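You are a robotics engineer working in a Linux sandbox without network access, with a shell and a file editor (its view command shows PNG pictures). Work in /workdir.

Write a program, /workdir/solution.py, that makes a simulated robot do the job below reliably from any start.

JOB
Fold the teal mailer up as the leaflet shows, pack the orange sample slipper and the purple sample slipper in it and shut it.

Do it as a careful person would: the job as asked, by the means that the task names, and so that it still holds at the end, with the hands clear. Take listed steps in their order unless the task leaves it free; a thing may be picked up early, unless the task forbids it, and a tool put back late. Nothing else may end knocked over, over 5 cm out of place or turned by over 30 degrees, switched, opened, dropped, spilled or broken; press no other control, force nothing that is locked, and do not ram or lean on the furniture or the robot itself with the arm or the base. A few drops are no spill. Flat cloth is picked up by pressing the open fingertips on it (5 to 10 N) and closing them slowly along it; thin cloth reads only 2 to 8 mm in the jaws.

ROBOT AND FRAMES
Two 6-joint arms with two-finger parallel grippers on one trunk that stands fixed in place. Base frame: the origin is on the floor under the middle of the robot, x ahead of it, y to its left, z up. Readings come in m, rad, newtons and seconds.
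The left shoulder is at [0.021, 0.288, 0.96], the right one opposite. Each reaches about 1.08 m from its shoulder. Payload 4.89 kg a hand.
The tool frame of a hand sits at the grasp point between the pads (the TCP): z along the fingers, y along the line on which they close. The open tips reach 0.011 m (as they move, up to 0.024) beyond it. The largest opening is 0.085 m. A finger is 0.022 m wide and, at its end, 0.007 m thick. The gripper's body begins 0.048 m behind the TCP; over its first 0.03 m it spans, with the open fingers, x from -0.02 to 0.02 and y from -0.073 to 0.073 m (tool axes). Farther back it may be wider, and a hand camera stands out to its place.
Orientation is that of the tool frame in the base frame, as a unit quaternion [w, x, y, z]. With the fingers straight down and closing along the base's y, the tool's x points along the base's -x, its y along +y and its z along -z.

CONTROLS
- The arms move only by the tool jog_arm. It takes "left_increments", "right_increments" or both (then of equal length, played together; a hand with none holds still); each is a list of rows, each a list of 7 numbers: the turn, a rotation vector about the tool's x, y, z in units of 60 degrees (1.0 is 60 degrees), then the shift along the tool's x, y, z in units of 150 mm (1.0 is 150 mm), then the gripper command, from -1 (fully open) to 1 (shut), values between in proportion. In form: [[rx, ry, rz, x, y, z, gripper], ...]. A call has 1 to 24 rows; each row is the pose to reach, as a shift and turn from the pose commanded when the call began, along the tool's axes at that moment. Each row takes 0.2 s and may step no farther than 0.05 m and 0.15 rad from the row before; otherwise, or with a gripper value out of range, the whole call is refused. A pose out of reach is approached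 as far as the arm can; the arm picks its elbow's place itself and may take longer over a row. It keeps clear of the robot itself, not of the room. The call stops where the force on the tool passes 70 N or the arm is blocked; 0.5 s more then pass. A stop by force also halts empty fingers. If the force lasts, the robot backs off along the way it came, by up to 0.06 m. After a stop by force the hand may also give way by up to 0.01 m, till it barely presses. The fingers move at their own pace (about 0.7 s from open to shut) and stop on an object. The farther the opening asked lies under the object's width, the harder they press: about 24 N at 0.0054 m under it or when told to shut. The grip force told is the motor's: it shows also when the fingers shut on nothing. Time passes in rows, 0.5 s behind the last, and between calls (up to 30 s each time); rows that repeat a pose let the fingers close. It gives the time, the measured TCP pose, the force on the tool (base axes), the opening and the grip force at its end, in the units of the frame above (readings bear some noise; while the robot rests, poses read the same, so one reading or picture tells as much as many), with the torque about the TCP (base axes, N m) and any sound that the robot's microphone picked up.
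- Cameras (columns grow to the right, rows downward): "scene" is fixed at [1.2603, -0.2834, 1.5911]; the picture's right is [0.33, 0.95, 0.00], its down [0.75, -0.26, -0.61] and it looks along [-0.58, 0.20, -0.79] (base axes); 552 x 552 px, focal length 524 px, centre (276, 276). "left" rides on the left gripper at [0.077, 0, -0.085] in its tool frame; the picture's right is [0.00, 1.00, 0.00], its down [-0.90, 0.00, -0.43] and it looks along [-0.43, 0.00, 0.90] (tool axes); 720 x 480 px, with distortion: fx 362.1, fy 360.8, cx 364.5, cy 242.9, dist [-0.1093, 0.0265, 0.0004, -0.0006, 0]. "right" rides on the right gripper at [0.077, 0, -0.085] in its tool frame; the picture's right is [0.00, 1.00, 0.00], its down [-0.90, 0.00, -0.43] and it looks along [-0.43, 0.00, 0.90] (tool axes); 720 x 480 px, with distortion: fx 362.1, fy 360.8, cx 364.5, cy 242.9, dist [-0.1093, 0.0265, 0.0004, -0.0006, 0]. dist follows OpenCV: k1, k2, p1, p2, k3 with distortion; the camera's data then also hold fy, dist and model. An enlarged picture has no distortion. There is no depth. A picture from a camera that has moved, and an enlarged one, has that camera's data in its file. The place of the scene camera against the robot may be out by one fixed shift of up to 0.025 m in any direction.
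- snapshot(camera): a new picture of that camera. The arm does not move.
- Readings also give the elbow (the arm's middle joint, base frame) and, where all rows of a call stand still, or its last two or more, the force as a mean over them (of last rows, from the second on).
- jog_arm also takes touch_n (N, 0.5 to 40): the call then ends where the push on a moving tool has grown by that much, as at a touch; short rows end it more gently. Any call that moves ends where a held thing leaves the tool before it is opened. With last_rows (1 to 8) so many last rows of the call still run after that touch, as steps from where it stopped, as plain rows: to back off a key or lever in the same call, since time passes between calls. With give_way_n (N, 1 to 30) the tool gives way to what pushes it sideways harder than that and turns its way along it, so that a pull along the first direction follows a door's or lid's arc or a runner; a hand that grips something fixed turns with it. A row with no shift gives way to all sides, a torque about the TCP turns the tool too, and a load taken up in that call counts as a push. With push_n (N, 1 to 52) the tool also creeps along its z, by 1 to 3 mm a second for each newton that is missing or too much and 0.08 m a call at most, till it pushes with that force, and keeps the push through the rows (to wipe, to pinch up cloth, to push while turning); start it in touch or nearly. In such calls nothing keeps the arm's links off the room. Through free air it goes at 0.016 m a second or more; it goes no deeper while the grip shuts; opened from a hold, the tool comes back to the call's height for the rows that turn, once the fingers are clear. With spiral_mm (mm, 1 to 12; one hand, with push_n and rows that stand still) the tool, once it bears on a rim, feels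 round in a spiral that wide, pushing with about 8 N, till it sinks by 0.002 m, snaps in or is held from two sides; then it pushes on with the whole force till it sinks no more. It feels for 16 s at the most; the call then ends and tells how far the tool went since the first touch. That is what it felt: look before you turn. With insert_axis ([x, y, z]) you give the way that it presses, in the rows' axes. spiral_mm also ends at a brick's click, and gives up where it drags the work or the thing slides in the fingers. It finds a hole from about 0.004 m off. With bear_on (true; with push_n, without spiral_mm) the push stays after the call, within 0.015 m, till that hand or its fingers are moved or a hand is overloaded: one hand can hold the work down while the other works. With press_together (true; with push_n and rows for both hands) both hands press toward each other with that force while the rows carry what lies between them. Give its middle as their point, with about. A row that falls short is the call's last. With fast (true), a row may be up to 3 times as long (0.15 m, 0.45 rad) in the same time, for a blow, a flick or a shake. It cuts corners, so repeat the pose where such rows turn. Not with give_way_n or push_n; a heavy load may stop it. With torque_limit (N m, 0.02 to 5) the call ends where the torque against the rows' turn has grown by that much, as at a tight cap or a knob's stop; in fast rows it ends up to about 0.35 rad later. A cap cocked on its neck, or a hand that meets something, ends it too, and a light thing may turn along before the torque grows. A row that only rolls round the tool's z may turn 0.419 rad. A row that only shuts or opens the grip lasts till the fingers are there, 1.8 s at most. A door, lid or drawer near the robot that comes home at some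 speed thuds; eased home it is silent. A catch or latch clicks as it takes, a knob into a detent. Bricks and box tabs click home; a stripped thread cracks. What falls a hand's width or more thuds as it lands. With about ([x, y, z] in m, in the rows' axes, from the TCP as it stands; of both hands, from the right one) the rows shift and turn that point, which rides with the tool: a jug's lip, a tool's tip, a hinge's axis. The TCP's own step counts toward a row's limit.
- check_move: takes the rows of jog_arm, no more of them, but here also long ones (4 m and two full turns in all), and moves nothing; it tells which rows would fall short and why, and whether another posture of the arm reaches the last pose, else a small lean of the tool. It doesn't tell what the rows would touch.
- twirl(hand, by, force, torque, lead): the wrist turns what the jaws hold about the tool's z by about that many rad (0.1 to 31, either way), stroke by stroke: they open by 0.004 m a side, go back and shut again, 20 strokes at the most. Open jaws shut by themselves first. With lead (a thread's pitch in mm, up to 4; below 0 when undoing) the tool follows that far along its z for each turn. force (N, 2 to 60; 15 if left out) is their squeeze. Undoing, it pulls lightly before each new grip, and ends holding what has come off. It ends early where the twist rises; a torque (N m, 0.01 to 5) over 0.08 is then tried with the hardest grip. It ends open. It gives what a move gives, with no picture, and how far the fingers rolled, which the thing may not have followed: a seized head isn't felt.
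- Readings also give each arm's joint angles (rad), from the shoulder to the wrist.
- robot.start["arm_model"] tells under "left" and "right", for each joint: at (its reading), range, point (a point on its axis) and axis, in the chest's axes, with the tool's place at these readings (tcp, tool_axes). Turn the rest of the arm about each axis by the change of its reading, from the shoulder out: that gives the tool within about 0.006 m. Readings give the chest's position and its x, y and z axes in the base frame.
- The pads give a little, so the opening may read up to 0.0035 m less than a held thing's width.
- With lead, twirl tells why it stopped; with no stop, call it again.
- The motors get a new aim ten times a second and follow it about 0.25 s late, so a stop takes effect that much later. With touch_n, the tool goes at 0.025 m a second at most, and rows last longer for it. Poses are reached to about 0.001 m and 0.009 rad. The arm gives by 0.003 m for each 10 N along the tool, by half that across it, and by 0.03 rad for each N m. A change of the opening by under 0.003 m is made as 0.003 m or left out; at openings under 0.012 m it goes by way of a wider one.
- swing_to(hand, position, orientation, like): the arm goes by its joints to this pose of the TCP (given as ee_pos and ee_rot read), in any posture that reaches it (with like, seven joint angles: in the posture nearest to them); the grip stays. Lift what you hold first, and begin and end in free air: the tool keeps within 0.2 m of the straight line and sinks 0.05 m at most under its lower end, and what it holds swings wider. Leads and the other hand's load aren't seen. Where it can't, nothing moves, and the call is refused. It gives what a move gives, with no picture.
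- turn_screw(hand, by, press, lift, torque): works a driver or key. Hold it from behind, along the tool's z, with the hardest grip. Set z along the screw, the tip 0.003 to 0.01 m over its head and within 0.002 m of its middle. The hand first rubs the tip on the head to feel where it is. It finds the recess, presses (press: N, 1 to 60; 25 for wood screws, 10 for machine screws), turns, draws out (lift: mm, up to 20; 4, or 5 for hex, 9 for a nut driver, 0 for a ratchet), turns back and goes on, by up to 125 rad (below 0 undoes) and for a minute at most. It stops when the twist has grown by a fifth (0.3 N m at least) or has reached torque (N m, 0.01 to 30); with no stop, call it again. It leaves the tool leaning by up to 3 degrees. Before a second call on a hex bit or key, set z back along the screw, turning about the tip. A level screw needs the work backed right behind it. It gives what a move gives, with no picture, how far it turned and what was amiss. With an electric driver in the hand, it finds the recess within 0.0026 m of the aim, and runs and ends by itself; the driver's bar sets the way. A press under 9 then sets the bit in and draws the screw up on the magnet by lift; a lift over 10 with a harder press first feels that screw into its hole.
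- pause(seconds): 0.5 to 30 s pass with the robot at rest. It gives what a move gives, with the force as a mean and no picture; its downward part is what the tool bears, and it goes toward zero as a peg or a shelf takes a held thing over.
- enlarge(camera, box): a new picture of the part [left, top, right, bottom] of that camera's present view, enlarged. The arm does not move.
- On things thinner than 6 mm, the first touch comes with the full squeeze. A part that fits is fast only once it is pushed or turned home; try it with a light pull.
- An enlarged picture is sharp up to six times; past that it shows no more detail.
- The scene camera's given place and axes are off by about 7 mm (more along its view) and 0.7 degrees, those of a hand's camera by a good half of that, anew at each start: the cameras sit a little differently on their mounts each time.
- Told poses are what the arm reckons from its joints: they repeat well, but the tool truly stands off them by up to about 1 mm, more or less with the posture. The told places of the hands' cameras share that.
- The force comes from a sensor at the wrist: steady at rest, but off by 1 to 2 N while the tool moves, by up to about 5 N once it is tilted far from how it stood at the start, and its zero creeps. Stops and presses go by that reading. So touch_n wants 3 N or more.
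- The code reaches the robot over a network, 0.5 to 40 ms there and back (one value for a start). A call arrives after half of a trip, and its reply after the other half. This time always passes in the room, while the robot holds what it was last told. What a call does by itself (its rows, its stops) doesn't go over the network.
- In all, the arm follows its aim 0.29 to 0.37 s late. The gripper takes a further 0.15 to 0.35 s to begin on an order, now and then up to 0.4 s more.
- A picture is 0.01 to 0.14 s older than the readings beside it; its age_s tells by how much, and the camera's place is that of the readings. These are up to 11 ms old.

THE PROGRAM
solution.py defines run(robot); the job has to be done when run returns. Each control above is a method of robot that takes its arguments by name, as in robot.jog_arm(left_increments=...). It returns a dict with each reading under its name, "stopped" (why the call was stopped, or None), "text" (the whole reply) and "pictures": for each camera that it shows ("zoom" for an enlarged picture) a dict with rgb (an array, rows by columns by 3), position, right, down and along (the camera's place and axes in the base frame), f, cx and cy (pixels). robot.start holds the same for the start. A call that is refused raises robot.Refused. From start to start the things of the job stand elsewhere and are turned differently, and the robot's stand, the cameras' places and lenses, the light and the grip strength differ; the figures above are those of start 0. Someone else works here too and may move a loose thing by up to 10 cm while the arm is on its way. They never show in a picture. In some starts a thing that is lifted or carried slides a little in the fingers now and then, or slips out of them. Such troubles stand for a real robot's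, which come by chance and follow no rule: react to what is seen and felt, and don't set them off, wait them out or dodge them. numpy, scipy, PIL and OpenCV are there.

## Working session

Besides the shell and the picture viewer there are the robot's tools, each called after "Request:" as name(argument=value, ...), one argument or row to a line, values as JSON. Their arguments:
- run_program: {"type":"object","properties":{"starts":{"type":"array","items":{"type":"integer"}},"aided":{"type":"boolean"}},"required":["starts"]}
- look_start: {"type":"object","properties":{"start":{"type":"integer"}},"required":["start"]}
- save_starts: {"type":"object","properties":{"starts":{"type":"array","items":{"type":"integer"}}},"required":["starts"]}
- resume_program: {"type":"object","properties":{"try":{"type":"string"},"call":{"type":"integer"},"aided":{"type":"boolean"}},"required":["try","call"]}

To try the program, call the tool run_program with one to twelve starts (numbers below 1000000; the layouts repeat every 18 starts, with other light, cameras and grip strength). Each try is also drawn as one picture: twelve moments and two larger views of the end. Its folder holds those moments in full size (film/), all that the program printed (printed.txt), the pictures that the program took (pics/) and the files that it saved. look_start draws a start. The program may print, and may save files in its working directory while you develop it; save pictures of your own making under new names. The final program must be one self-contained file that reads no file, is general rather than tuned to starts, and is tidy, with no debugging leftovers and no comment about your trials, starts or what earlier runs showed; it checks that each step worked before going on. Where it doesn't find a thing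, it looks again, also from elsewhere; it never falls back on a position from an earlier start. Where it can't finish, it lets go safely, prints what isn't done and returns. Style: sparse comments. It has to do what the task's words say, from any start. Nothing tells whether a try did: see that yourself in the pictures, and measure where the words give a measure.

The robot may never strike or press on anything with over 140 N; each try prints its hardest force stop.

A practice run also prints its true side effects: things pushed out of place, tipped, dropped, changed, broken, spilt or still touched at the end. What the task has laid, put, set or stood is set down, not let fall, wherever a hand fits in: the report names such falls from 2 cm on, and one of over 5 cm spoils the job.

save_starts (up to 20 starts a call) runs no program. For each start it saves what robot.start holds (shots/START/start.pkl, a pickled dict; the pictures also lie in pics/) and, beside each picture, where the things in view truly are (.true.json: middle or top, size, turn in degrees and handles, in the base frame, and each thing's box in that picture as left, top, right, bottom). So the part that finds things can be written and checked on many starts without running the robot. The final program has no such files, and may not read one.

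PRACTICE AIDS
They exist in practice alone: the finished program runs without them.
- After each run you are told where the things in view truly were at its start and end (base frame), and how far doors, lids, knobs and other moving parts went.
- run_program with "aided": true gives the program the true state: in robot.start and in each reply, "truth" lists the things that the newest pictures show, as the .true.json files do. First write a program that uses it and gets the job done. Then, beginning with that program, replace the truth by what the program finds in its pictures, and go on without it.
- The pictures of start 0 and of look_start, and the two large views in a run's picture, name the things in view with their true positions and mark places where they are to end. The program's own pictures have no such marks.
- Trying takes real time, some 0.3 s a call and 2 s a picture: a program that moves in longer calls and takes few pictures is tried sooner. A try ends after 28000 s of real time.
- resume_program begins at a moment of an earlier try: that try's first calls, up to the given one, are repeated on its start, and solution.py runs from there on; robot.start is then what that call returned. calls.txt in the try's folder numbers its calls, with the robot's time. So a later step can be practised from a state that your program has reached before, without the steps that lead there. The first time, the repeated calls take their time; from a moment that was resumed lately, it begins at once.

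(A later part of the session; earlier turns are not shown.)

```bash
cd /workdir && cat src/i_pack.py
```

```text
from h_plan import *


SLOTS = ((16, 32), (12, -29))
FOOTBED = grid(np.linspace(-55, 55, 5), (-13, 13), [15]).reshape(-1, 3)
OVER_WALL = 85
HEIGHTS = ((20, 42), (62, OVER_WALL))
STRAYS = (np.eye(4), placed(10, 12, 0, 5), placed(0, -12, 0, -5))
GATES = [[(0, -130)], [(195, -26)], [(-195, -26)]] + [
    [(sx * 195, -26), (sx * x, 5), (sx * x, 135)] for x in (240, 270) for sx in (1, -1)]


def squeezed(grip):
    """A grip with the opening that holds the soft slipper firmly but does not squash it out of the fingers."""
    return moved(grip, width=np.interp(grip[6], [30, 60, 64, 82], [9, 32, 32, 37]))


def released(grip):
    return moved(grip, width=np.maximum(grip[..., 6] - 12, 26))


def far_off(h):
    return pose([200, -SIGN[h] * 800, 1400], 180)


class Packing(Planning):
    """Moves the slippers."""

    def __init__(self, robot):
        super().__init__(robot)
        self.dead_ends, self.retaken = [], []

    def grip_ease(self, h, name, place, grips):
        poses = carried(place, grips)
        near = np.vstack([poses, backed(poses, 45), moved(poses, UP * 20)])
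        room = self.clearance(h, near[:2 * len(poses)], far_off(OTHER[h]), skip=(name, "base"), blunt=True)
        return np.r_[room, self.ease(h, near, SLIPPERS) + 6].reshape(5, -1).min(0)

    def ways_out(self, place, height, stay):
        """Ways from a place to where a slipper hangs free: at this height, or over the mailer if it stays there."""
        box, level = self.world.box, self.world.table
        x, y, z = (np.linalg.inv(box) @ place)[:3, 3]

        def at(xy, rise):
            return placed(*apply(box, [*xy, 0])[:2], level + rise, yaw_of(place))

        if not self.world.at_mailer(place):
            return [[at((x, y), max(height, z + 18))]]
        high = max(OVER_WALL, z + 18)
        overs = [[frame(UP * (high - z)) @ place, at((x, -26), high)]]
        if is_level(place) and self.world.slipper_distance(apply(box, [0, -26, 25])) > 10:
            overs.insert(0, [at((x, y), 50), at((0, -23), 50), at((0, -26), high)])
        return overs if stay else [over + [at(gate[0], high)] + [at(xy, height) for xy in gate]
                                   for over in overs for gate in GATES]

    def way_to_bring(self, name, h, grip, start, goal, height):
        """The hand's way with a slipper, and apart from that its way into the mailer. Low ways keep over the table."""
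        world, arm, alone = self.world, self.arms[h], {"other": far_off(OTHER[h]), "skip": (name,)}
        least = min(45, *world.support([start[:3, 3], goal[:3, 3]]) - 5) if height < OVER_WALL else -np.inf

        def poses(places):
            return np.array([carried(T, grip) for T in places])

        def free(places):
            middles = np.array([T[:3, 3] for T in places])
            return (world.support(middles).min() > least and arm.solve(poses(places))[0].min() > 0
                    and self.clearance(h, poses(places), **alone)[1:].min(initial=0) > -3
                    and self.slack(h, poses(places), 10, **alone) >= 0)

        stay = world.at_mailer(start) and world.at_mailer(goal)
        if stay and is_level(start):
            places = [frame(UP * 18) @ T for T in (start, goal)]
            if free(places):
                return poses(places), poses(places[1:])
        outs, backs = (list(filter(free, self.ways_out(T, height, stay))) for T in (start, goal))
        for bulge, pace, out, back in itertools.product(BULGES[:13], (1.5, 0.6), outs, backs):
            places = between(out[-1], back[-1], 12, 160 * bulge, pace)
            if np.abs(np.diff(arm.solve(poses(places))[1])).max() > 180:
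                places = between(out[-1], back[-1], 12, 160 * bulge, pace, True)
            if free(places):
                return poses(out[:-1] + places), poses(back[::-1])
        return None

    @contextlib.contextmanager
    def loaded(self, h, grip):
        (tcp, R), arm = tcp_of(grip), self.arms[h]
        arm.load = np.c_[(FOOTBED - tcp) @ R, np.full(len(FOOTBED), 15)]
        yield
        arm.load = arm.load[:0]

    def best_move(self, name, start, goals, heights):
        """The hand, grip, goal and way with which a slipper is best taken from its start to one of these goals."""
        grips, costs = slipper_grips(not is_level(start), on_side(start))
        start, options = footing(start), []
        for h in HANDS:
            taking = np.minimum(self.grip_ease(h, name, start, grips), 10)
            for goal, turned in itertools.product(goals, (False, True)):
                k = np.flatnonzero((taking > 1) & ((grips[:, 5] > 135) == turned))
                if len(k):
                    ease = np.minimum(taking[k], self.grip_ease(h, name, goal, released(grips[k])))
                    score = np.where(ease > 1, 30 + ease - costs[k], 0)
                    options.append((score.max(), h, grips[k[score.argmax()]], goal))
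        options.sort(key=lambda option: -option[0])
        for height, (score, h, grip, goal) in itertools.product(heights, options):
            with self.loaded(h, squeezed(grip)):
                legs = score > 0 and self.way_to_bring(name, h, squeezed(grip), start, goal, height)
            if legs:
                return h, grip, goal, legs
        return None

    def reach(self, name, h, grip):
        """Brings the fingers to a slipper, after a close look at it."""
        start = self.world.slippers[name]
        self.travel(h, backed(carried(footing(start), grip), 50), (name,))
        found = self.find_slipper(name, self.views(start[None, :3, 3]))
        if found is not None:
            self.world.slippers[name] = found
        if found is None or apart(found, start) > 40 or on_side(found) != on_side(start):
            raise Trouble("the slipper has been moved")
        grip = carried(footing(found), grip)
        self.go(h, backed(grip, 50), backed(grip, 12), step=12)
        self.go(h, grip, step=6, touch_n=12)

    def take(self, name, h, grip):
        self.reach(name, h, grip)
        self.shift(h, width=squeezed(grip)[6], rest=4, loose=True)
        if not self.holding(h):
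            raise Trouble("the slipper is not in the fingers")
        self.shift(h, UP * 18, step=12)

    def shove(self, name):
        """Opens the jaws between a slipper's strap and the mailer's wall, if that makes room for a grip."""
        start = self.world.slippers[name]
        way = (start - self.world.box)[:3, 3] @ start[:3, 0] + 22
        ease = {h: self.grip_ease(h, name, start, SHOVES).clip(None, 4) for h in HANDS}
        h = max(HANDS, key=lambda h: ease[h].max())
        if way < 5 or not is_level(start) or ease[h].max() < -2:
            return False
        finger = SHOVES[ease[h].argmax()]
        self.give_room(h, carried(start, [finger, backed(finger, 60)]))
        self.reach(name, h, finger)
        across = tool_axes(self.aim[h])[:, 1]
        spread = across * 41 / (across @ start[:3, 0])
        self.shift(h, spread / 2 - way * start[:3, 0], length(spread), step=3, rest=3, loose=True)
        self.world.slippers[name] = start @ placed(3 - way, 0, 0, 0)
        self.go(h, backed(self.aim[h], 45), step=20, loose=True)
        return True

    def set_down(self, h, level):
        """Lowers the hand until the slipper bears on something."""
        self.shift(h, UP * (level - self.aim[h][2]), step=5, touch_n=4)
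        if self.aim[h][2] > level + 12:
            self.shift(h, UP * (level - self.aim[h][2]), step=5, touch_n=8)

    def clings(self, name, rise):
        """Whether a slipper has come up with the open hand."""
        lying = self.world.slippers[name]
        fit = SlipperFit(self.views(lying[None, :3, 3]), name, apply(lying, UP * 18), self.world)
        low = climb(fit.score, lying, (8, 4, 2, 1), 50)
        high = climb(fit.score, frame(rise) @ lying, (8, 4, 2, 1), 50, False)
        return fit.score(high) > fit.score(low) + 250 and (high - low)[2, 3] > rise[2] / 2

    def release(self, name, h, grip):
        """Opens the fingers and backs out. A slipper that clings to one of them is set down again and stripped off."""
        self.shift(h, width=self.width(h) + 10, rest=3, loose=True)
        down = moved(self.aim[h], width=released(grip)[6])
        eased = moved(down, UP * 6)
        for _ in range(4):
            self.go(h, eased, rest=2, loose=True)
            self.go(h, backed(eased, 25), step=20, loose=True)
            if not self.clings(name, self.aim[h][:3] - down[:3]):
                break
            self.go(h, eased, moved(down, -UP * 6), step=5, touch_n=4, loose=True)
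            self.shift(h, width=down[6] + 8, rest=3, loose=True)
        self.go(h, backed(eased, 45), step=20, loose=True)

    def move_slipper(self, name, h, grip, goal, legs):
        self.give_room(h, np.vstack([backed(legs[0][0], 60), *legs]))
        self.take(name, h, grip)
        start = self.world.slippers.pop(name)
        try:
            self.go(h, legs[0], step=25, degrees=6, rest=1)
            if len(legs[1]) > 1:
                self.confirm()
                self.go(h, legs[1])
        finally:
            if self.holding(h):
                self.set_down(h, goal[2, 3] + grip[2])
        self.world.slippers[name] = brought(start, goal)
        self.release(name, h, grip)

    def move_aside(self, name, balls, heights, onwards=()):
        """A move to the nearest free place; with goals given, to one from which the slipper can go on to them."""
        start, places = self.world.slippers[name], self.free_places(name, balls)
        for place, yaw in itertools.product(places[:40:3] + places[40::7][:40], (0, 180)):
            goal = place @ placed(0, 0, 0, yaw)
            move = all(apart(goal, T) > 40 for T in self.dead_ends) and self.best_move(name, start, [goal], heights)
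            if move and (not onwards or all(self.best_move(name, brought(start, goal @ off), onwards, heights)
                                            for off in STRAYS)):
                return move
        return None

    def set_aside(self, name, balls):
        move = self.move_aside(name, balls, HEIGHTS[0]) or self.move_aside(name, balls, HEIGHTS[1])
        if not move:
            raise Trouble(f"the {name} slipper cannot be set aside")
        self.move_slipper(name, *move)

    def stowed(self, name):
        """A slipper that lies in the way of the lid or of the other one is laid anew, as far as that can be done."""
        world = self.world
        leaves_room = abs(world.in_box(name)[:, 1].mean()) > 21 or all(map(world.packed, SLIPPERS))
        return world.packed(name) and (world.clear_of_lid(name) and leaves_room or self.retaken.count(name) >= 4)

    def pack(self, name):
        """Takes a slipper to its place in the mailer, or else to where it can be gripped anew."""
        world, start = self.world, self.world.slippers[name]
        taken = [world.in_box(other)[:, 1].mean() for other in SLIPPERS if other != name and world.packed(other)]
        slots = [SLOTS[int(taken[0] > 0)]] if taken else SLOTS if world.packed(name) or on_side(start) else SLOTS[:1]
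        goals = [world.box @ placed(-x * cos(yaw), y, CARD + 0.5, yaw) for x, y in slots for yaw in (0, 180)]
        card = apply(world.box, card_outline(world.folds))
        if world.packed(name):
            goals = [min(goals, key=lambda T: apart(T, start))]
            self.retaken.append(name)
            if not self.best_move(name, start, goals, HEIGHTS[0]) and self.shove(name):
                return None
        for heights in HEIGHTS:
            move = self.best_move(name, start, goals, heights)
            if not move:
                self.dead_ends.append(start)
                move = self.move_aside(name, np.c_[card, np.full(len(card), 45)], heights, goals)
            if move:
                return self.move_slipper(name, *move)
        raise Trouble(f"the {name} slipper cannot be reached")
```

```bash
cd /workdir && cat src/h_plan.py src/j_job.py && grep -n "def slipper_grips" -A48 src/*.py | head -120
```

```text
from g_steps import *


BULGES = sorted(grid(*[(-1, -0.5, 0, 0.5, 1)] * 2).reshape(-1, 2), key=length)


def between(A, B, count=14, bulge=(0, 0), pace=1.0, long_turn=False):
    """Places on the way from A to B, with the way bent by the bulge and the turn made early or late."""
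    turned = wrap(yaw_of(B) - yaw_of(A))
    turned -= 360 * np.sign(turned) * long_turn
    return [placed(*(A[:3, 3] + (B - A)[:3, 3] * s + np.r_[bulge, 0] * sin(180 * s)), yaw_of(A) + turned * s ** pace)
            for s in np.linspace(0, 1, count)]


def tasks():
    """For each fold: poses of the working hand, taken to be the right one, and a pose of the holding hand."""
    middle = pose([-20, -10, 5], 225, 15, 180)
    aside = pose([-152, -15, 8], 225, 25, 180)
    return {
        "front": (np.vstack([front_edge(1).path(55)[::2], front_path([12, 60, 170])]), pose([0, 28, 5], 135, 22, 90)),
        "lift back": (back_edge(1).path(85)[::2], moved(middle, [50, 0, 0])),
        "back": (back_path([32, 70, 110, 170]), aside),
        "ears": (np.vstack([ear_path(1)[[0, 3, 5, 8, 12, 19]], ear_path(-1)[::6]]), middle),
        "stand": (upright_path()[::6], aside),
        "side": (side_work()[::4], middle),
        "wing": (wing_path()[::6], WALL_TOP),
        "shut": (np.vstack([tuck_path()[::11], shutting_path(0)[[0, 2, 4, 9, 13]]]), BACKSTOP),
    }


class Planning(Folding):
    """Chooses where on the table the work is done, and by which hand."""

    TASKS = tasks()

    def ease_of(self, task, h, places):
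        eases, balls = [], []
        for hand, path in zip((h, OTHER[h]), self.TASKS[task]):
            poses = np.vstack([carried(B, mirrored(path, SIGN[h])) for B in places])
            eases.append(self.ease(hand, poses, SLIPPERS).reshape(len(places), -1).min(1))
            balls.append(self.arms[hand].solve(poses)[2].reshape(len(places), -1, 4))
        gaps = [gap_between(*pair) + {"shut": -5, "wing": 12}.get(task, 45) for pair in zip(*balls)]
        return np.minimum.reduce(eases + [gaps, self.world.support(poses[:, :3]) - 25])

    def lie_of(self, places, folds, avoid=()):
        """How much room the mailer has in each of these places, and how well its base lies on the table."""
        outline, base = card_outline(folds), np.c_[PANELS["base"][3], np.zeros(4)]
        points = np.array([apply(B, outline) for B in places])
        others = [name for name in self.world.slippers if name not in avoid or self.world.packed(name)]
        room = np.minimum(self.world.room_distance(points) - 15, self.world.slipper_distance(points, others))
        return room.min(1), self.world.support(np.array([apply(B, base) for B in places])).min(1)

    def discomfort(self, places, todo, start):
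        """Adds up how far each of these folds, made by the better of its hands, falls short of easy."""
        total = np.array(start, float)
        for task, hands in todo:
            k = np.flatnonzero(total < total.min() + 120)
            ease = np.max([self.ease_of(task, h, [places[i] for i in k]) for h in hands], 0)
            total[np.setdiff1d(np.arange(len(total)), k)] = np.inf
            total[k] += (22 - ease).clip(0) ** 2 / 25
        return total

    def working_place(self, todo, avoid):
        folds = {**self.world.folds, "front": 90}
        places = [placed(*apply(self.world.corner, [u, v, 0])[:2], self.world.table, yaw)
                  for u in range(150, 421, 25) for v in range(120, 421, 25) for yaw in range(-130, -59, 10)]
        room, support = self.lie_of(places, folds, avoid)
        places = [B for B, r, s in zip(places, room, support) if r > 15 and s > 15]
        if not places:
            raise Trouble("there is no free place on the table to work in")
        awkward = [length(B[:2, 3] - [520, 0]) / 25 + abs(wrap(yaw_of(B) + 90 - bearing(B[:2, 3]) / 2)) / 4
                   for B in places]
        return places[np.argmin(self.discomfort(places, todo, awkward))]

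    def way_to_carry(self, start, goal, avoid):
        """The hand, its grip on the front wall and the places through which it takes the mailer."""
        folds, best = {**self.world.folds, "front": 90}, (-np.inf,)
        height = 44 if any(map(self.world.packed, self.world.slippers)) else 36
        ends = [np.minimum(found.min(), cap) for found, cap in zip(self.lie_of([start, goal], folds, avoid), (12, 0))]
        for stops in (between(start, goal, 14, 100 * bulge, pace) for bulge in BULGES for pace in (1, 0.7, 1.5)):
            lie = min(found.min() - end for found, end in zip(self.lie_of(stops, folds, avoid), ends))
            if lie > best[0]:
                for h in HANDS:
                    for grip in (pose([0, -HALF_Y, height], camera) for camera in (0, 180)):
                        ease = self.ease(h, [carried(B, grip) for B in stops], SLIPPERS).min() - 10
                        best = max(best, (min(lie, ease), ease, h, grip, stops), key=lambda found: found[:2])
            if best[0] > -1:
                break
        return best[0], best[2:]

    def front_place(self, goal, avoid):
        """Where the blank has to be slid for the front wall's fold, and the way on from there."""
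        box, shifts = self.world.box, grid(np.arange(-330, 61, 30), np.arange(-300, 391, 30), [0]).reshape(-1, 3)
        places = [frame(shift) @ box for shift in shifts]
        room, support = self.lie_of(places, self.world.folds, avoid)
        least = min(self.lie_of([box], self.world.folds, avoid)[0][0], 12) - 1
        places = [B for B, r, s in zip(places, room, support) if r > least and s > -15]
        score = np.minimum(self.ease_of("front", "right", places), 20) - [length((B - box)[:3, 3]) / 30 for B in places]
        best = (-np.inf,)
        for i in np.argsort(-score)[:15]:
            if score[i] <= best[0]:
                break
            sliding = self.lie_of(between(box, places[i], 8), self.world.folds, avoid)[0].min() - least
            carrying, way = self.way_to_carry(places[i], goal, avoid)
            best = max(best, (score[i] + min(sliding, carrying + 1, 0), places[i], way), key=lambda found: found[0])
        return best[1:]

    def way_to_drag(self, goal):
        fingers = [(h, pose([0, 58, CARD], camera)) for h in HANDS for camera in range(0, 360, 90)]
        stops = between(self.world.box, goal, 5)
        return max(fingers, key=lambda f: self.ease(f[0], [carried(B, f[1]) for B in stops]).min())

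    def working_space(self, place, todo):
        """Balls that cover the hands at work on a mailer in this place."""
        balls = [self.arms[hand].solve(carried(place, mirrored(path, SIGN[h])))[2].reshape(-1, 4)
                 for task, hands in todo for h in hands for hand, path in zip((h, OTHER[h]), self.TASKS[task])]
        return np.vstack(balls)

    def free_places(self, name, balls):
        """Places for a slipper clear of these balls, the other things and the table's edges; roomy, near ones first."""
        world = self.world
        rim = grid(np.linspace(-1, 1, 5), (-1, 1), [0]).reshape(-1, 3) * [*SLIPPER_HALF, 0]
        balls = balls[balls[:, 2] - balls[:, 3] < world.table + 80]
        places = [world.corner @ placed(u, v, world.table - world.corner[2, 3], yaw)
                  for u in range(50, 720, 30) for v in range(50, 720, 30) for yaw in range(0, 180, 45)]
        places = [T for T in places if min(length((T[:3, 3] - arm.base)[:2]) for arm in self.arms.values()) < 800]
        points = np.array([apply(T, rim) for T in places])
        room = np.minimum.reduce([[(slipper_gap(T, balls[:, :3]) - balls[:, 3]).min() - 10 for T in places],
                                  world.support(points).min(1) - 5, world.room_distance(points).min(1) - 25,
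                                  world.slipper_distance(points, (name,)).min(1) - 30]).clip(None, 12)
        order = np.lexsort((length(points.mean(1) - world.slippers[name][:3, 3]).round(), -(room // 4)))
        return [places[i] for i in order if room[i] >= min(room.max() - 3, -4)]
from i_pack import *


FOLDS = ([(task, (h,)) for task in ("ears", "side", "wing") for h in HANDS]
         + [(task, HANDS) for task in ("lift back", "back", "stand", "shut")])
FRONT_UP = {"front": 90, "left front ear": -45, "right front ear": -45}


def swept(places, folds):
    """Balls that cover the mailer's edges in these places."""
    points = np.vstack([apply(B, card_outline(folds)) for B in places])
    return np.c_[points, np.full(len(points), 10)]


class Job(Packing):
    """Takes the leaflet's steps one by one, and looks after each move whether it has done what it should."""

    def __init__(self, robot):
        super().__init__(robot)
        self.todo, self.place, self.first_place, self.space = FOLDS, None, None, None

    def attempt(self, what, action):
        try:
            action()
            return True
        except (Trouble, self.robot.Refused) as trouble:
            print(f"{what}: {trouble}")
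            self.come_free()
            return False

    def step(self, what, done, action, tries=5):
        for _ in range(tries):
            if done():
                return True
            self.attempt(what, action)
            if not any(self.attempt("looking", self.look) for _ in range(3)):
                return False
        return done()

    def come_free(self):
        """Loosens both hands from what they touch and draws them back a little."""
        for h in self.highest_first():
            if self.aim[h][2] < self.world.table + 280:
                with contextlib.suppress(Trouble, self.robot.Refused):
                    if self.width(h) > 1.5:
                        self.shift(h, width=min(self.width(h) + 22, 85), rest=3, loose=True)
                    self.go(h, backed(np.r_[self.measured(h)[:3] + UP * 4, self.aim[h][3:]], 25), step=10, loose=True)
                    self.adopt(h)

    def far_slippers(self):
        return [name for name, T in self.world.slippers.items() if length(T[:2, 3]) > 780]

    def clear_away(self, balls, names=SLIPPERS, gap=-5):
        """Sets aside a slipper that lies among these balls, and tells whether there was one."""
        for name in names:
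            room = slipper_gap(self.world.slippers[name], balls[:, :3]) - balls[:, 3]
            if room.min() < gap and not self.world.packed(name):
                self.set_aside(name, np.vstack([balls, self.space]))
                return True
        return False

    def lay_out(self):
        """Decides where the front wall is folded and where all the rest."""
        self.place = self.working_place(FOLDS, self.far_slippers())
        self.first_place, (_, _, stops) = self.front_place(self.place, self.far_slippers())
        self.space = np.vstack([swept(between(self.world.box, self.first_place, 6), {}), swept(stops, FRONT_UP),
                                self.working_space(self.first_place, [("front", ("right",))]),
                                self.working_space(self.place, FOLDS)])

    def begin(self):
        """Makes room, slides the blank within reach or folds its front wall, whichever is next."""
        if self.place is None or apart(self.first_place, self.world.box) > 25:
            self.lay_out()
        if self.clear_away(self.space, sorted(set(SLIPPERS) - set(self.far_slippers())), 0):
            return
        if apart(self.first_place, self.world.box) > 25:
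            self.drag(*self.way_to_drag(self.first_place), self.first_place)
        elif not self.clear_away(self.working_space(self.world.box, [("front", ("right",))])):
            self.fold_front("right")

    def take_to(self, place):
        h, grip, stops = self.way_to_carry(self.world.box, place, SLIPPERS)[1]
        if not self.clear_away(swept(stops, self.world.folds), gap=-12):
            self.carry(h, grip, stops)

    def fold(self, task, hands, action):
        """Makes one fold, or first moves the mailer or a slipper if it cannot be made as they lie."""
        self.todo = [entry for entry in self.todo if entry != (task, hands)]
        self.space = np.vstack([self.working_space(self.world.box, self.todo + [(task, hands)]),
                                swept([self.world.box], self.world.folds)])
        ease, h = max((min(self.ease_of(task, h, [self.world.box])[0], 25), h) for h in hands)
        place = self.working_place([(task, hands)] * 6 + self.todo, SLIPPERS) if ease < 0 else self.world.box
        if apart(place, self.world.box) > 15:
            self.take_to(place)
        elif not self.clear_away(self.working_space(place, [(task, (h,))])):
            action(h)

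    def raise_back(self):
        if LID_END.state(self.world.folds)[0] < 20:
            self.fold("lift back", HANDS, self.lift_back)
        else:
            self.fold("back", HANDS, self.fold_back)

    def fold_side(self, h):
        folds = self.world.folds
        if min(folds["front"], folds["back"]) < 86 and folds[OTHER[h] + " wall"] < 10:
            self.attempt("standing the walls upright", lambda: self.stand_walls(h))
        super().fold_side(h)

    def pack_next(self):
        self.pack(next(name for name in SLIPPERS if not self.stowed(name)))

    def steps(self):
        world = self.world

        def folding(what, creases, angle, task, hands, action):
            return (what, lambda: min(world.folds[name] for name in creases) > angle,
                    lambda: self.fold(task, hands, action))

        yield "feeling for the table", lambda: self.calibration is None, self.feel_table
        yield "folding the front wall", lambda: world.folds["front"] > 84, self.begin, 11
        yield "turning the mailer", lambda: apart(self.place, world.box) < 25, lambda: self.take_to(self.place)
        yield "folding the back wall", lambda: world.folds["back"] > 85, self.raise_back, 8
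        for h in HANDS:
            ears = [h + " front ear", h + " back ear"]
            yield folding(f"folding the {h} ears", ears, 78, "ears", (h,), self.fold_ears)
        yield folding("standing the walls upright", ["front", "back"], 85, "stand", HANDS, self.stand_walls)
        for h in HANDS:
            side = [h + " wall", h + " strip", h + " inner"]
            yield folding(f"folding the {h} side", side, 80, "side", (h,), self.fold_side)
        yield "packing the slippers", lambda: all(map(self.stowed, SLIPPERS)), self.pack_next, 16
        for h in HANDS:
            yield folding(f"folding the {h} wing", [h + " wing"], 83, "wing", (h,), self.fold_wing)
        yield folding("folding the tuck flap", ["tuck"], 35, "shut", HANDS, self.fold_tuck)
        yield folding("shutting the lid", ["lid"], 85, "shut", HANDS, self.shut_lid)

    def work(self):
        """Does the job and gives the steps that are left undone."""
        steps = list(self.steps())
        if any(self.attempt("finding the things", lambda: self.survey(lookout)) for lookout in LOOKOUTS):
            while steps and self.step(*steps[0]):
                steps.pop(0)
        return [what for what, *_ in steps]


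def run(robot):
    undone = Job(robot).work()
    print("Not done: " + ", ".join(undone) if undone else "The mailer is folded, packed and shut.")
src/c_paths.py:193:def slipper_grips(tilted, side):
src/c_paths.py-194-    """Ways to take a slipper, with x towards the toe, and how much speaks against each.
src/c_paths.py-195-    Only a grip along the strap fits into the mailer. One across the sole turns the slipper square by itself."""
src/c_paths.py-196-    grips, straps = [], [(17, 8, 64, 0)] + [(14, 0, 60, 12)] * tilted
src/c_paths.py-197-    for lean, camera in itertools.product((-56, -48, -44, *range(-40, 41, 5), 44, 48, 56), (0, 180)):
src/c_paths.py-198-        if side:
src/c_paths.py-199-            grips += [[-20, -11 * side, 34, lean, roll * side, camera, 30, abs(lean) / 5 + abs(roll - 8) / 2]
src/c_paths.py-200-                      for roll in (-4, 8, 20)]
src/c_paths.py-201-            continue
src/c_paths.py-202-        for z, pitch, width, cost in straps:
src/c_paths.py-203-            grips.append([31, 0, z + 9 * abs(sin(lean)), pitch, lean, camera + 90, width, cost + abs(lean) / 10])
src/c_paths.py-204-        sole = np.r_[0, 0, 3 + 11 * abs(sin(lean)), lean, 0, camera, 82]
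src/c_paths.py-205-        for (x, cost), twist in itertools.product(((-20, 4), (-42, 5), (25, 6)), (0, -18, 18, -24, 24)):
src/c_paths.py-206-            if lean % 10 != 5 and (abs(twist) < 20 or abs(lean) >= 40):
src/c_paths.py-207-                grips.append([*carried(placed(x, 0, 0, twist), sole), cost + abs(lean) / 10 + abs(twist) / 4])
src/c_paths.py-208-    return np.array(grips)[:, :7], np.array(grips)[:, 7]
```

```bash
cd /workdir && cat dev/resume.py dev/build.py dev/s_grip.py; ls; ls runs 2>/dev/null | tail -30
```

```text
# resume.py RUN START: lists the looks (call numbers); resumed(robot,cls,run,start,k) rebuilds the job there
from aided import *
import glob
def folder(run,start): return sorted(glob.glob(f'/workdir/data/{int(run):03d}_start{start}'))[-1]
class Proxy:
    def __init__(s,robot,start): s._r=robot; s.start=start
    def __getattr__(s,k): return getattr(s._r,k)
def resumed(robot,cls,run,start,k):
    d=folder(run,start); b=cls(Proxy(robot,pickle.load(open(d+'/start.pkl','rb')))); D=pickle.load(open(f'{d}/{k}.pkl','rb'))
    b.world.__dict__.update(D['after']); b.aim=D['aim']; b.__dict__.update(D['job']); b.n=D['n']; b.reading=D['shots'][-1]['reading']
    for n,c in b.cameras.items(): c.seat=D['seats'][n]
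    b.scene=b.view('scene'); return b
if __name__=='__main__':
    d=folder(*sys.argv[1:3]); o=[]
    for k in range(len(glob.glob(d+'/*.pkl'))-1):
        D=pickle.load(open(f'{d}/{k}.pkl','rb')); F=D['after']['folds']
        if D['kind']=='look': o.append(f"{k}@{D['n']}"+'s'*int(F['left inner']>80)+'s'*int(F['right inner']>80)+'w'*int(F['left wing']>80)+'w'*int(F['right wing']>80))
    print(*o)
# build.py [dev]: solution.py = the parts in src/ joined, or the logging stub
import glob,re,sys
if sys.argv[1:]: s="import sys; sys.path.insert(0,'/workdir/dev')\nfrom %s import run\n"%('aided' if sys.argv[1]=='dev' else sys.argv[1])
else: s='\n\n\n'.join(re.sub(r'^from [a-j]_\w+ import \*\n','',open(f).read()).strip('\n') for f in sorted(glob.glob('/workdir/src/?_*.py')))+'\n'
open('/workdir/solution.py','w').write(s)
from aided import *
import itertools
def trial(b,h,name,home,grip,dx=0,dy=0,dyaw=0):
    W=b.world; t=lambda: b.seen[name+' sample slipper']
    for k in range(2):
        T=true_slipper(t()); T[2,3]=739.5; W.slippers[name]=T
        G=np.array([carried(T@placed(dx,dy,0,0)@placed(grip[0],0,0,dyaw),np.r_[0,grip[1:5],grip[5]+c,grip[6]]) for c in (0,180)])
        e=b.ease(h,G,SLIPPERS); g=G[e.argmax()]
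        if e.max()<8: return
        if length((backed(g,40)-b.aim[h])[:3])>1: b.travel(h,backed(g,40),(name,))
    b.go(h,backed(g,12)); b.go(h,g,step=6,touch_n=12); o=f'TRIAL {grip[[0,2,3,4]].round()} off {dx},{dy},{dyaw} fz{b.force(h)[2]:.0f}: '
    def say():
        p=carried(np.linalg.inv(true_slipper(t())),b.measured(h))
        return f" | w{b.width(h):.0f} g{b.reading[h+'_grasp_force']:.0f} {p[:3].round()} t{t()['tilt']}"
    try:
        for w in range(38 if grip[5] else 47,28,-3):
            b.shift(h,width=w,rest=3,loose=True)
            if b.reading[h+'_grasp_force']>8.5: break
        o+=f'a{w}'+say()
        b.shift(h,UP*20,step=12); p=carried(home@np.linalg.inv(T),b.aim[h])
        b.go(h,moved(p,[0,50,0]),p,step=25); o+=say(); b.shift(h,-UP*20,step=6,touch_n=4,loose=True)
    except Trouble: o+=' LOST'+say()
    b.shift(h,width=grip[6],rest=3,loose=True); b.go(h,backed(b.aim[h],40),step=20,loose=True); log(o)
def setup(robot):
    b=Watched(robot); b.truth(False); b.world.corner=placed(250,-150,739.5,yaw_of(b.world.leaflet) if b.world.leaflet is not None else 0)
    b.world.corner=pickle.load(open('/workdir/dev/corners.pkl','rb'))[int(os.getcwd().split('start')[1].split('_')[0])%18]; b.world.box[2,3]=739.5
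    b.travel('right',pose([400,-450,1150],180,width=85)); b.truth(); return b
def run(robot):
    b=setup(robot); home=placed(*b.world.slippers['orange'][:2,3]+[25,0],739.5,90)
    S=lambda z,p,l: np.r_[29,0,z+9*abs(sin(l)),p,l,90,62]; X=lambda x,l: np.r_[x,0,3+11*abs(sin(l)),l,0,0,82]
    L=[(S(z,p,0),*o) for z,p in ((16,8),(17.5,12)) for o in ((0,0,0),(4,4,0),(-4,0,8),(0,-7,0))]
    L+=[(S(16,8,l),*o) for l in (-25,-50) for o in ((0,0,0),(0,4,0),(0,-4,0),(0,8,0))]
    L+=[(X(x,l),0,3,4) for x in (-48,-15,20,35,48) for l in (0,-40)]
    for a in L:
        try: trial(b,'left','orange',home,*a)
        except Trouble as e: log('TRIAL',a,e); b.come_free()
__pycache__
data
dev
pics
runs
shots
solution.py
src
start0
094_start232
095_start236
095_start238
095_start240
095_start243
095_start245
095_start247
095_start250
095_start251
096_start236
096_start240
096_start241
096_start247
096_start250
096_start251
097_start258
097_start259
097_start260
097_start261
097_start262
097_start263
097_start264
097_start265
097_start266
097_start267
097_start268
097_start269
098_start265
099_start265
100_start265
```

```bash
cd /workdir && cat dev/aided.py dev/s_force.py dev/data.py dev/ed.py; cat src/b_motion.py
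```

```text
import sys,os,pickle,copy,traceback,time; sys.path.insert(0,'/workdir/dev')
from devtools import *
from j_job import *
import e_fit,f_sight
cv2.setNumThreads(1)
SH={v:c for k,(v,c) in NAMES.items()}
def state(W): return copy.deepcopy(W.__dict__)
class Recorded(Logged):
    """keeps pictures, readings and truth as a dataset; the truth is only logged"""
    def __init__(s,robot):
        super().__init__(robot); s.shots=[]; s.k=0; s.lastpos={}; s.note(robot.start)
        s.dir='/workdir/data/'+os.path.basename(os.getcwd()); os.makedirs(s.dir,exist_ok=True); pickle.dump(dict(robot.start),open(s.dir+'/start.pkl','wb'))
    def note(s,r):
        super().note(r)
        for n,t in s.fresh.items():
            if 'teal mailer ' not in n:
                c=np.r_[np.array(t.get('centre',t.get('top')))*1000,t.get('yaw') or 0]
                if n in s.lastpos and length((c-s.lastpos[n])[:3])>8: log('   MOVED',n,s.lastpos[n],'->',c,'tilt',t.get('tilt'))
                s.lastpos[n]=c
    def call(s,name,**k):
        r=super().call(name,**k)
        if name in('snapshot','enlarge'):
            p=dict(next(iter(r['pictures'].values()))); p['rgb']=cv2.imencode('.jpg',p['rgb'],[cv2.IMWRITE_JPEG_QUALITY,95,cv2.IMWRITE_JPEG_SAMPLING_FACTOR,cv2.IMWRITE_JPEG_SAMPLING_FACTOR_444])[1].tobytes()
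            s.shots.append({'n':s.n,'name':name,'camera':k['camera'],'picture':p,'reading':{a:b for a,b in s.reading.items() if a not in('pictures','text','truth','arm_model')},'truth':s.fresh})
        return r
    def true_now(s):
        T={}
        for shot in s.shots[-3:]: T.update(shot['truth'])
        return T
    def report(s,kind):
        T,W=s.true_now(),s.world; B=true_box(T); o=f'{kind}{s.k} ({W.box[0,3]:.0f},{W.box[1,3]:.0f},{W.box[2,3]:.1f},{yaw_of(W.box):.0f})'
        if B is not None: d=np.linalg.inv(B)@W.box; o+=f' err {d[:2,3]} {yaw_of(d):.1f}'
        if FITS: o+=f' sup {FITS[-1][0]:.2f}/{FITS[-1][1]}'+(f' x{len(FITS)}' if len(FITS)>1 else '')
        for k,(v,c) in NAMES.items():
            t=T.get('teal mailer '+k,s.seen.get('teal mailer '+k,{})).get('now',W.folds[v])
            if max(abs(W.folds[v]),abs(t))>2.5: o+=f' {c}:{W.folds[v]:.0f}'+(f'/{t:.0f}' if abs(t-W.folds[v])>2.5 else '')
        for c in SLIPPERS:
            t=T.get(c+' sample slipper')
            if c not in W.slippers: o+=f' NO {c}'
            elif t: d=np.linalg.inv(true_slipper(t))@W.slippers[c]; o+=f' {c[0]}{d[:3,3].round()}{yaw_of(d):.0f}' if apart(d,np.eye(4))>9 else ''
        log(o)
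    def mark(s,kind,before):
        pickle.dump({'kind':kind,'shots':s.shots,'before':before,'after':state(s.world),'seats':{k:c.seat for k,c in s.cameras.items()},'n':s.n,'aim':dict(s.aim),
            'job':{k:getattr(s,k) for k in ('todo','place','first_place','last_seen')}},open(f'{s.dir}/{s.k}.pkl','wb')); s.shots=[]; s.k+=1; FITS.clear()
FITS=[]
_refine=MailerFit.refine
def refine(self,*a,**k):
    _refine(self,*a,**k); FITS.append((self.support,self.seen.sum(),self.box)); return self
MailerFit.refine=refine
_track=f_sight.track_mailer
def track(*a):
    f=_track(*a); FITS.append((f.support,f.seen.sum(),f.box)); FITS.pop(0); return f
f_sight.track_mailer=track
class Watched(Recorded,Job):
    def survey(s,*a):
        try: super().survey(*a)
        finally:
            s.report('SURVEY')
            if 'mailer leaflet' in s.seen and s.world.leaflet is not None: log('leaflet err',round(apart(true_leaflet(s.seen['mailer leaflet']),s.world.leaflet)),'corner',s.world.corner[:2,3],round(yaw_of(s.world.corner)))
            s.mark('survey',None)
    def look(s):
        before=state(s.world)
        try: super().look()
        finally: s.report('LOOK'); s.mark('look',before)
    def confirm(s):
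        before=state(s.world)
        try: super().confirm()
        finally:
            B=true_box(s.true_now()); log(f'confirm{s.k} sup {FITS[-1][0]:.2f}/{FITS[-1][1]} apart {apart(FITS[-1][2],before["box"]):.1f}',*([] if B is None else [f'true {apart(B,before["box"]):.1f}'])); s.mark('confirm',before)
    def take(s,name,h,grip):
        before=state(s.world); log('take',name,h,grip)
        try: super().take(name,h,grip)
        finally: s.report('take'); s.mark('take',before)
    def set_down(s,h,level):
        for n in SLIPPERS:
            t=s.fresh.get(n+' sample slipper')
            if t and n not in s.world.slippers: log('bring true grip',carried(np.linalg.inv(true_slipper(t)),s.aim[h])[[0,1,2,5]],t['tilt'])
        super().set_down(h,level)
    def attempt(s,what,action):
        def logged():
            if what!='looking': log('STEP',what,'at call',s.n)
            try: action()
            except Exception as e: log('TROUBLE',what,repr(e),*[f.name for f in traceback.extract_tb(e.__traceback__)[2:]]); raise
        return super().attempt(what,logged)
def run(robot,cls=Watched):
    b=cls(robot)
    try: u=b.work(); log('UNDONE' if u else 'DONE',u[:1],f'cpu {time.process_time():.0f}'); print(u[:1] or 'done')
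    except Exception as e: log('FAILED',traceback.format_exc()); print('failed',repr(e))
def _clings(s,name,rise):
    before=state(s.world); r=Job.clings(s,name,rise)
    t=s.true_now().get(name+' sample slipper') or {}
    log('CLINGS',r,name,'rise',rise,'true',t.get('centre'),t.get('tilt'))
    before['rise']=rise; before['name']=name; s.mark('clings',before); return r
Watched.clings=_clings
import aided
from aided import *
class X(Watched):
    def roll_side(s,h): s.rocks=0; super().roll_side(h); s.rocks=None
    def go(s,h,*p,**k):
        if getattr(s,'rocks',None) is not None and k.get('degrees')==3:
            s.rocks+=1
            if s.rocks>4: return
        return super().go(h,*p,**k)
def run(robot): aided.run(robot,X)
import sys,glob,pickle; sys.path.insert(0,'/workdir/dev')
from devtools import *
def load(name):
    return pickle.load(open(sorted(glob.glob(f'/workdir/data/{name}.pkl'))[-1],'rb'))
def picture(shot):
    p=dict(shot['picture']); p['rgb']=cv2.imdecode(np.frombuffer(p['rgb'],np.uint8),1); return p
def sheet(ims,cols,w,h=None):
    h=h or w*2//3; out=[]
    for im in ims:
        k=min(w/im.shape[1],h/im.shape[0]); im=cv2.resize(im,None,fx=k,fy=k,interpolation=cv2.INTER_AREA)[:h,:w]
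        o=np.zeros((h,w,3),np.uint8); o[:im.shape[0],:im.shape[1]]=im; out.append(o)
    out+=[out[0]*0]*(-len(out)%cols)
    cv2.imwrite('/workdir/pics/t.png',np.vstack([np.hstack(out[k:k+cols]) for k in range(0,len(out),cols)])[:,:,::-1])
from j_job import *
class Replay(Job):
    def __init__(s,D):
        class R: start=D['start']; Refused=KeyError
        super().__init__(R); s.D=D
    def call(s,name,**k):
        s.reading=s.shot['reading']; p=picture(s.shot); s.rgb=p['rgb']; return {'pictures':{s.shot['camera']:p}}
    def views_of(s,i):
        out=[]
        for s.shot in s.D['looks'][i]['shots']: out.append(s.view(s.shot['camera'])); out[-1].rgb=s.rgb
        return out
if __name__=='__main__':
    D=load(sys.argv[1]); print([len(l['shots']) for l in D['looks']])
    sheet([picture(s)['rgb'] for i in sys.argv[2:] for s in D['looks'][int(i)]['shots']],3,520)
def sub(p,a,b):
    import glob
    p=glob.glob('/workdir/src/'+p+'_*.py')[0] if len(p)==1 else '/workdir/'+p
    s=open(p).read(); assert a in s,(p,a); open(p,'w').write(s.replace(a,b))
def swap(p,a,z,b):
    import glob
    p=glob.glob('/workdir/src/'+p+'_*.py')[0] if len(p)==1 else '/workdir/'+p
    s=open(p).read(); i=s.index(a); j=s.index(z,i+1) if z else len(s); open(p,'w').write(s[:i]+b+s[j:])
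from a_geometry import *


SLIPPER_HALF = np.array([69.5, 27.5])
SOLE = np.array([(k * x, k * y * side, z) for side in (-1, 1) for k, z in ((0.96, 1), (1, 14)) for x, y in (
    (-69, 5), (-65, 14), (-55, 21), (-40, 23), (28, 27), (50, 24), (60, 19), (66, 12), (69, 3))])
STRAP = np.array([(x, half * cos(a), 14 + rise * sin(a)) for x, half, rise in ((-8, 24, 0), (8, 26, 27), (54, 22, 10))
                  for a in range(0, 181, 20)])
LEAFLET_WIDTH, LEAFLET_HEIGHT, LEAFLET_SLOPE = 420.0, 265.0, 62.0
TABLE_WIDTH = 770.0


def slipper_gap(T, points):
    p = np.abs((points - T[:3, 3]) @ T[:3, :3] - [0, 0, 21]) - [*SLIPPER_HALF - 12, 9]
    return length(p.clip(0)) - 12


def gap_between(balls, others):
    balls, others = balls.reshape(-1, 4), others.reshape(-1, 4)
    return (cdist(balls[:, :3], others[:, :3]) - others[:, 3] - balls[:, 3:]).min()


class World:
    """What is known of the table and the things on it. The leaflet's frame lies under its front edge."""

    def __init__(self):
        self.box, self.folds = np.eye(4), dict.fromkeys(PANELS, 0.0)
        self.leaflet, self.corner, self.slippers = None, None, {}

    @property
    def table(self):
        return self.box[2, 3]

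    def over_base(self, point, margin=0):
        return bool(outside(PANELS["base"][3], apply(np.linalg.inv(self.box), point)[:2]) < margin)

    def at_mailer(self, T):
        """Whether a slipper in this place lies in the mailer or leans on it."""
        return self.over_base(T[:3, 3], 10 if is_level(T) else 80)

    def in_box(self, name):
        return apply(np.linalg.inv(self.box) @ self.slippers[name], np.vstack([SOLE, STRAP]))

    def packed(self, name):
        return (np.abs(self.in_box(name)) < [HALF_X + 3, HALF_Y + 12, WALL + 10]).all()

    def clear_of_lid(self, name):
        points = self.in_box(name)
        return np.abs(points[:, 0]).max() < WING_X + 4 and points[:, 1].min() > 4 - HALF_Y and points[:, 2].max() < WALL

    def move_box(self, box):
        for name in filter(self.packed, self.slippers):
            self.slippers[name] = box @ np.linalg.inv(self.box) @ self.slippers[name]
        self.box = box

    def room_distance(self, points):
        p = apply(np.linalg.inv(self.leaflet), points)
        face = p[..., 2] * cos(LEAFLET_SLOPE) - p[..., 1] * sin(LEAFLET_SLOPE)
        leaflet = np.hypot(np.maximum(np.maximum(face, p[..., 2] - LEAFLET_HEIGHT), -p[..., 1]).clip(0),
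                           (np.abs(p[..., 0]) - LEAFLET_WIDTH / 2).clip(0))
        wall = TABLE_WIDTH + 20 - apply(np.linalg.inv(self.corner), points)[..., 1]
        beam = np.hypot((points[..., 0] - 180).clip(0), (points[..., 2] - 810).clip(0))
        post = length(points[..., :2] - [20, 0]) - 35
        return np.minimum.reduce([leaflet, wall, beam, post])

    def slipper_distance(self, points, skip=()):
        return np.minimum.reduce([np.full(points.shape[:-1], 1e3)] + [
            slipper_gap(T, points) for name, T in self.slippers.items() if name not in skip])

    def things_distance(self, points, folds=None, skip=()):
        nearest = np.minimum(points[..., 2] - self.table, self.slipper_distance(points, skip))
        local = apply(np.linalg.inv(self.box), points)
        near = length(local - [0, 40, 0]) < 400
        if "box" not in skip:
            card = card_distance(local[near], panel_frames(folds or self.folds), skip)
            nearest[near] = np.minimum(nearest[near], card)
        return nearest

    def support(self, points):
        """How far points lie inside the table's free edges."""
        return apply(np.linalg.inv(self.corner), points)[..., :2].min(-1)


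class Motion:
    """Moves the hands. Poses are given in the base frame."""

    def __init__(self, robot):
        self.robot, self.reading, self.world = robot, robot.start, World()
        chest = np.array(robot.start["chest position"]) * 1000
        self.arms = {h: Arm(robot.start["arm_model"][h], chest) for h in HANDS}
        self.aim = {h: self.measured(h) for h in HANDS}
        self.random, self.clicks = np.random.default_rng(0), 0

    def call(self, name, **arguments):
        reply = getattr(self.robot, name)(**arguments)
        self.clicks += reply["text"].partition("heard")[2].count("click")
        if "left_ee_pos" in reply:
            self.reading = reply
        return reply

    def tool(self, h):
        w, x, y, z = self.reading[h + "_ee_rot"]
        return frame(np.array(self.reading[h + "_ee_pos"]) * 1000, Rotation.from_quat([x, y, z, w]).as_matrix())

    def width(self, h):
        return float(np.clip(self.reading[h + "_width"] * 1000, 0, 85))

    def holding(self, h):
        return self.width(h) > self.aim[h][6] + 0.8 and self.reading[h + "_grasp_force"] > 2.5

    def measured(self, h):
        T, width = self.tool(h), self.width(h)
        return pose_from_axes(T[:3, 3] + T[:3, 2] * finger_length(width), T[:3, :3], width)

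    def force(self, h):
        return np.array(self.reading.get(h + "_mean force", self.reading[h + "_ft_force"]))

    def rows(self, paths, step, degrees):
        """Cuts the hands' paths, which have as many poses each, into rows of like timing."""
        full = {}
        for h, path in paths.items():
            full[h] = np.vstack([self.aim[h], path])
            full[h][:, 5] = np.unwrap(full[h][:, 5], period=360)
        counts = 1
        for path in full.values():
            shift, turned = np.diff(tcp_of(path)[0], axis=0), np.diff(path[:, 3:6], axis=0)
            angle = length(turned[:, :2]) + np.abs(turned[:, 2])
            counts = np.maximum(counts, np.ceil(np.maximum(length(shift) / step, angle / degrees) - 1e-6))
        return {h: np.concatenate([a + (b - a) * (np.arange(1, n + 1) / n)[:, None]
                                   for a, b, n in zip(path[:-1], path[1:], counts)]) for h, path in full.items()}

    def play(self, paths, step=40, degrees=7.5, rest=0, loose=False, **options):
        """Runs the paths and tells whether a touch ended them. With loose, what slides out of the fingers may go."""
        rows = {h: np.vstack([r] + [r[-1]] * rest) for h, r in self.rows(paths, step, degrees).items()}
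        count = len(rows[next(iter(rows))])
        for first in range(0, count, 24):
            increments = {}
            for h in rows:
                part = rows[h][first:first + 24]
                (tcp, R), (tcp0, R0) = tcp_of(part), tcp_of(self.aim[h])
                increments[h + "_increments"] = np.c_[
                    Rotation.from_matrix(R0.T @ R).as_rotvec() / (np.pi / 3), (tcp - tcp0) @ R0 / 150,
                    np.clip(1 - 2 * part[:, 6] / 85, -1, 1)].tolist()
            reply = self.call("jog_arm", **increments, **options)
            self.aim.update({h: r[first:first + 24][-1] for h, r in rows.items()})
            why = reply["stopped"] or "out of reach" * ("out of reach" in reply["text"])
            if why:
                wanted = dict(self.aim)
                for h in HANDS:
                    self.adopt(h)
                if "as much as was asked" in why:
                    return True
                if "left the tool" not in why or not (loose or any(map(self.holding, rows))):
                    raise Trouble(f"a move was stopped ({why})")
                done = first + int(re.search(r"\d+", why)[0])
                remaining = {h: rows[h][min(done, count - 1):] if h in rows else wanted[h][None] for h in HANDS}
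                return self.play(remaining, step, degrees, 0, loose and count > 1, **options)
        return False

    def adopt(self, h):
        """Takes the place where the hand stands for the one that it was sent to."""
        p, width = self.measured(h), self.aim[h][6]
        self.aim[h] = moved(p, tool_axes(p)[:, 2] * (finger_length(width) - finger_length(p[6])), width)

    def go(self, h, *path, **options):
        return self.play({h: np.vstack(path)}, **options)

    def shift(self, h, by=(0, 0, 0), width=None, **options):
        return self.go(h, moved(self.aim[h], by, width), **options)

    def clearance(self, h, path, other=None, folds=None, skip=(), blunt=False):
        """For each pose: the least room left round the arm, in mm; negative if it cannot be taken."""
        spare, roll, balls = self.arms[h].solve(path)
        centres, radii = balls[..., :3], balls[..., 3]
        theirs = self.arms[OTHER[h]].solve(self.aim[OTHER[h]] if other is None else other)[2][0]
        arms = (cdist(centres.reshape(-1, 3), theirs[:, :3]) - theirs[:, 3]).min(1).reshape(radii.shape)
        room = self.world.room_distance(centres) - radii
        things = self.world.things_distance(centres, folds, skip) - radii
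        if blunt:
            things[(radii < 8.5) & (centres[..., 2] < self.world.table + 30)] += 15
        return np.minimum.reduce([room.min(1) - 10, things.min(1), (arms - radii).min(1) - 10, spare,
                                  (171 - np.abs(roll)) * 3])

    def ease(self, h, path, skip=()):
        """Like clearance, but without regard to the mailer and the other arm."""
        spare, roll, balls = self.arms[h].solve(path)
        centres = balls[..., :3]
        room = np.minimum(self.world.room_distance(centres) - 15, self.world.slipper_distance(centres, skip))
        return np.minimum.reduce([(room - balls[..., 3]).min(1), spare - 8, (166 - np.abs(roll)) * 3])

    def slack(self, h, way, margin, **options):
        """By how much a way keeps more than this margin of room round the arm. Less will do near its ends."""
        dense = resample(np.c_[way[:, :5], np.unwrap(way[:, 5], period=360), way[:, 6]], 12, 6)
        if np.abs(self.arms[h].solve(dense)[1]).max() > 174:
            return -np.inf
        gone, room = np.r_[0, np.cumsum(length(np.diff(dense[:, :6], axis=0)))], self.clearance(h, dense, **options)
        near_ends = np.minimum(room[0] + 0.15 * gone, room[-1] + 0.15 * (gone[-1] - gone)) - 3
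        return (room - np.minimum(near_ends, margin)).min()

    def route(self, h, goal, skip=(), margin=22):
        """Finds a way through free air: back out, cross over at some height, and go in."""
        start = self.aim[h]
        if self.clearance(h, goal, skip=skip)[0] < -6:
            raise NoWay(f"the {h} hand has no room at its goal")

        def legs(p, height, along_tool, out):
            way = -tool_axes(p)[:, 2] if along_tool else UP
            rise = max(self.world.table + height - p[2], 0)
            first = moved(p, way * min(rise / way[2], out))
            return [first, moved(first, UP * max(self.world.table + height - first[2], 0))]

        def candidates():
            for height in (0, 45, 100, 160, 230, 300):
                for a, b in ((0, 0), (1, 1), (0, 1), (1, 0))[:4 if height else 1]:
                    yield legs(start, height, a, 90), legs(goal, height, b, 90), None
            for _ in range(150):
                height, a, b = self.random.uniform(20, 330), *self.random.integers(0, 2, 2)
                first, last = (legs(p, height, k, self.random.uniform(20, 150)) for p, k in ((start, a), (goal, b)))
                for leg in (first, last):
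                    leg[1] = moved(leg[1], np.r_[self.random.normal(0, 50, 2), 0])
                yield first, last, np.r_[self.random.normal(0, 80, 2), self.random.uniform(0, 60)]
            for _ in range(100):
                stoop = np.r_[self.random.normal(0, 130, 2), -abs(goal[2] - start[2]) / 2]
                yield [start, start], [goal, goal], stoop

        best, near = (-np.inf, None), wrap(goal[5] - start[5])
        for first, last, detour in candidates():
            for turned in (near, near - 360 * np.sign(near)):
                tail = np.vstack([last[::-1], goal])
                tail[:, 5] = start[5] + turned
                middle = (first[1] + tail[0]) / 2
                if detour is not None:
                    middle = moved(middle, detour) * [1, 1, 1, 0.3, 0.3, 1, 1]
                way = resample(np.vstack([start, *first, middle, tail]), 1e9, 90)
                best = max(best, (self.slack(h, way, margin, skip=skip), way), key=lambda found: found[0])
            if best[0] >= 0:
                break
        if best[0] < -margin / 2:
            raise NoWay(f"no free way for the {h} hand")
        way = best[1]
        return way[np.r_[True, length(np.diff(way, axis=0)) > 1e-6]]

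    def travel(self, h, goal, skip=()):
        self.go(h, self.route(h, goal, skip), rest=1)
        if length(tcp_of(self.measured(h))[0] - tcp_of(self.aim[h])[0]) > 3:
            self.adopt(h)
            self.go(h, goal, step=10, rest=1)
```

```bash
cd /workdir && cat runs/097_start262/printed.txt; sed -n 310,345p runs/097_start262/calls.txt | cut -c1-260; echo; cat runs/096_start236/printed.txt | cut -c1-220 | tail -50; cd dev; python3 resume.py 96 236
```

```text
packing the slippers: a move was stopped (stopped in row 2 (left hand): the held thing left the tool; the commanded pose is now the measured one)
packing the slippers: a move was stopped (stopped in row 2 (left hand): the held thing left the tool; the commanded pose is now the measured one)
packing the slippers: a move was stopped (stopped in row 2 (left hand): the held thing left the tool; the commanded pose is now the measured one)
packing the slippers: a move was stopped (stopped in row 2 (left hand): the held thing left the tool; the commanded pose is now the measured one)
packing the slippers: a move was stopped (stopped in row 2 (left hand): the held thing left the tool; the commanded pose is now the measured one)
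packing the slippers: a move was stopped (stopped in row 2 (left hand): the held thing left the tool; the commanded pose is now the measured one)
packing the slippers: a move was stopped (stopped in row 2 (left hand): the held thing left the tool; the commanded pose is now the measured one)
The mailer is folded, packed and shut.
310 532.5 s snapshot
311 532.6 s snapshot
312 532.6 s enlarge
313 536.9 s jog_arm
314 536.9 s snapshot
315 537.0 s snapshot
316 537.0 s enlarge
317 538.7 s jog_arm
318 539.9 s jog_arm
319 541.5 s jog_arm
320 542.6 s jog_arm
321 544.0 s jog_arm
322 545.2 s jog_arm
323 548.7 s jog_arm
324 548.7 s snapshot
325 548.8 s snapshot
326 548.8 s enlarge
327 552.6 s jog_arm
328 552.7 s snapshot
329 552.7 s snapshot
330 552.8 s enlarge
331 554.5 s jog_arm
332 555.6 s jog_arm
333 557.9 s jog_arm
334 559.0 s jog_arm
335 560.4 s jog_arm
336 561.7 s jog_arm
337 564.7 s jog_arm
338 564.7 s snapshot
339 564.8 s snapshot
340 564.8 s enlarge
341 568.7 s jog_arm
342 568.7 s snapshot
343 568.8 s snapshot
344 568.8 s enlarge
345 570.5 s jog_arm

packing the slippers: a move was stopped (stopped in row 2 (left hand): the held thing left the tool; the commanded pose is now the measured one)
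packing the slippers: a move was stopped (stopped in row 2 (left hand): the held thing left the tool; the commanded pose is now the measured one)
packing the slippers: a move was stopped (stopped in row 7 (left hand): the held thing left the tool; the commanded pose is now the measured one)
packing the slippers: the slipper has been moved
done
2@28 4@67 5@79 7@104 9@131 11@151 13@172 15@193 17@245s 19@298ss 21@313ss 23@327ss 26@346ss 31@376ss 35@403ss 37@415ss 41@441ss 46@472ss 48@489ssw 50@507ssww 52@523ssww 54@554ssww
```

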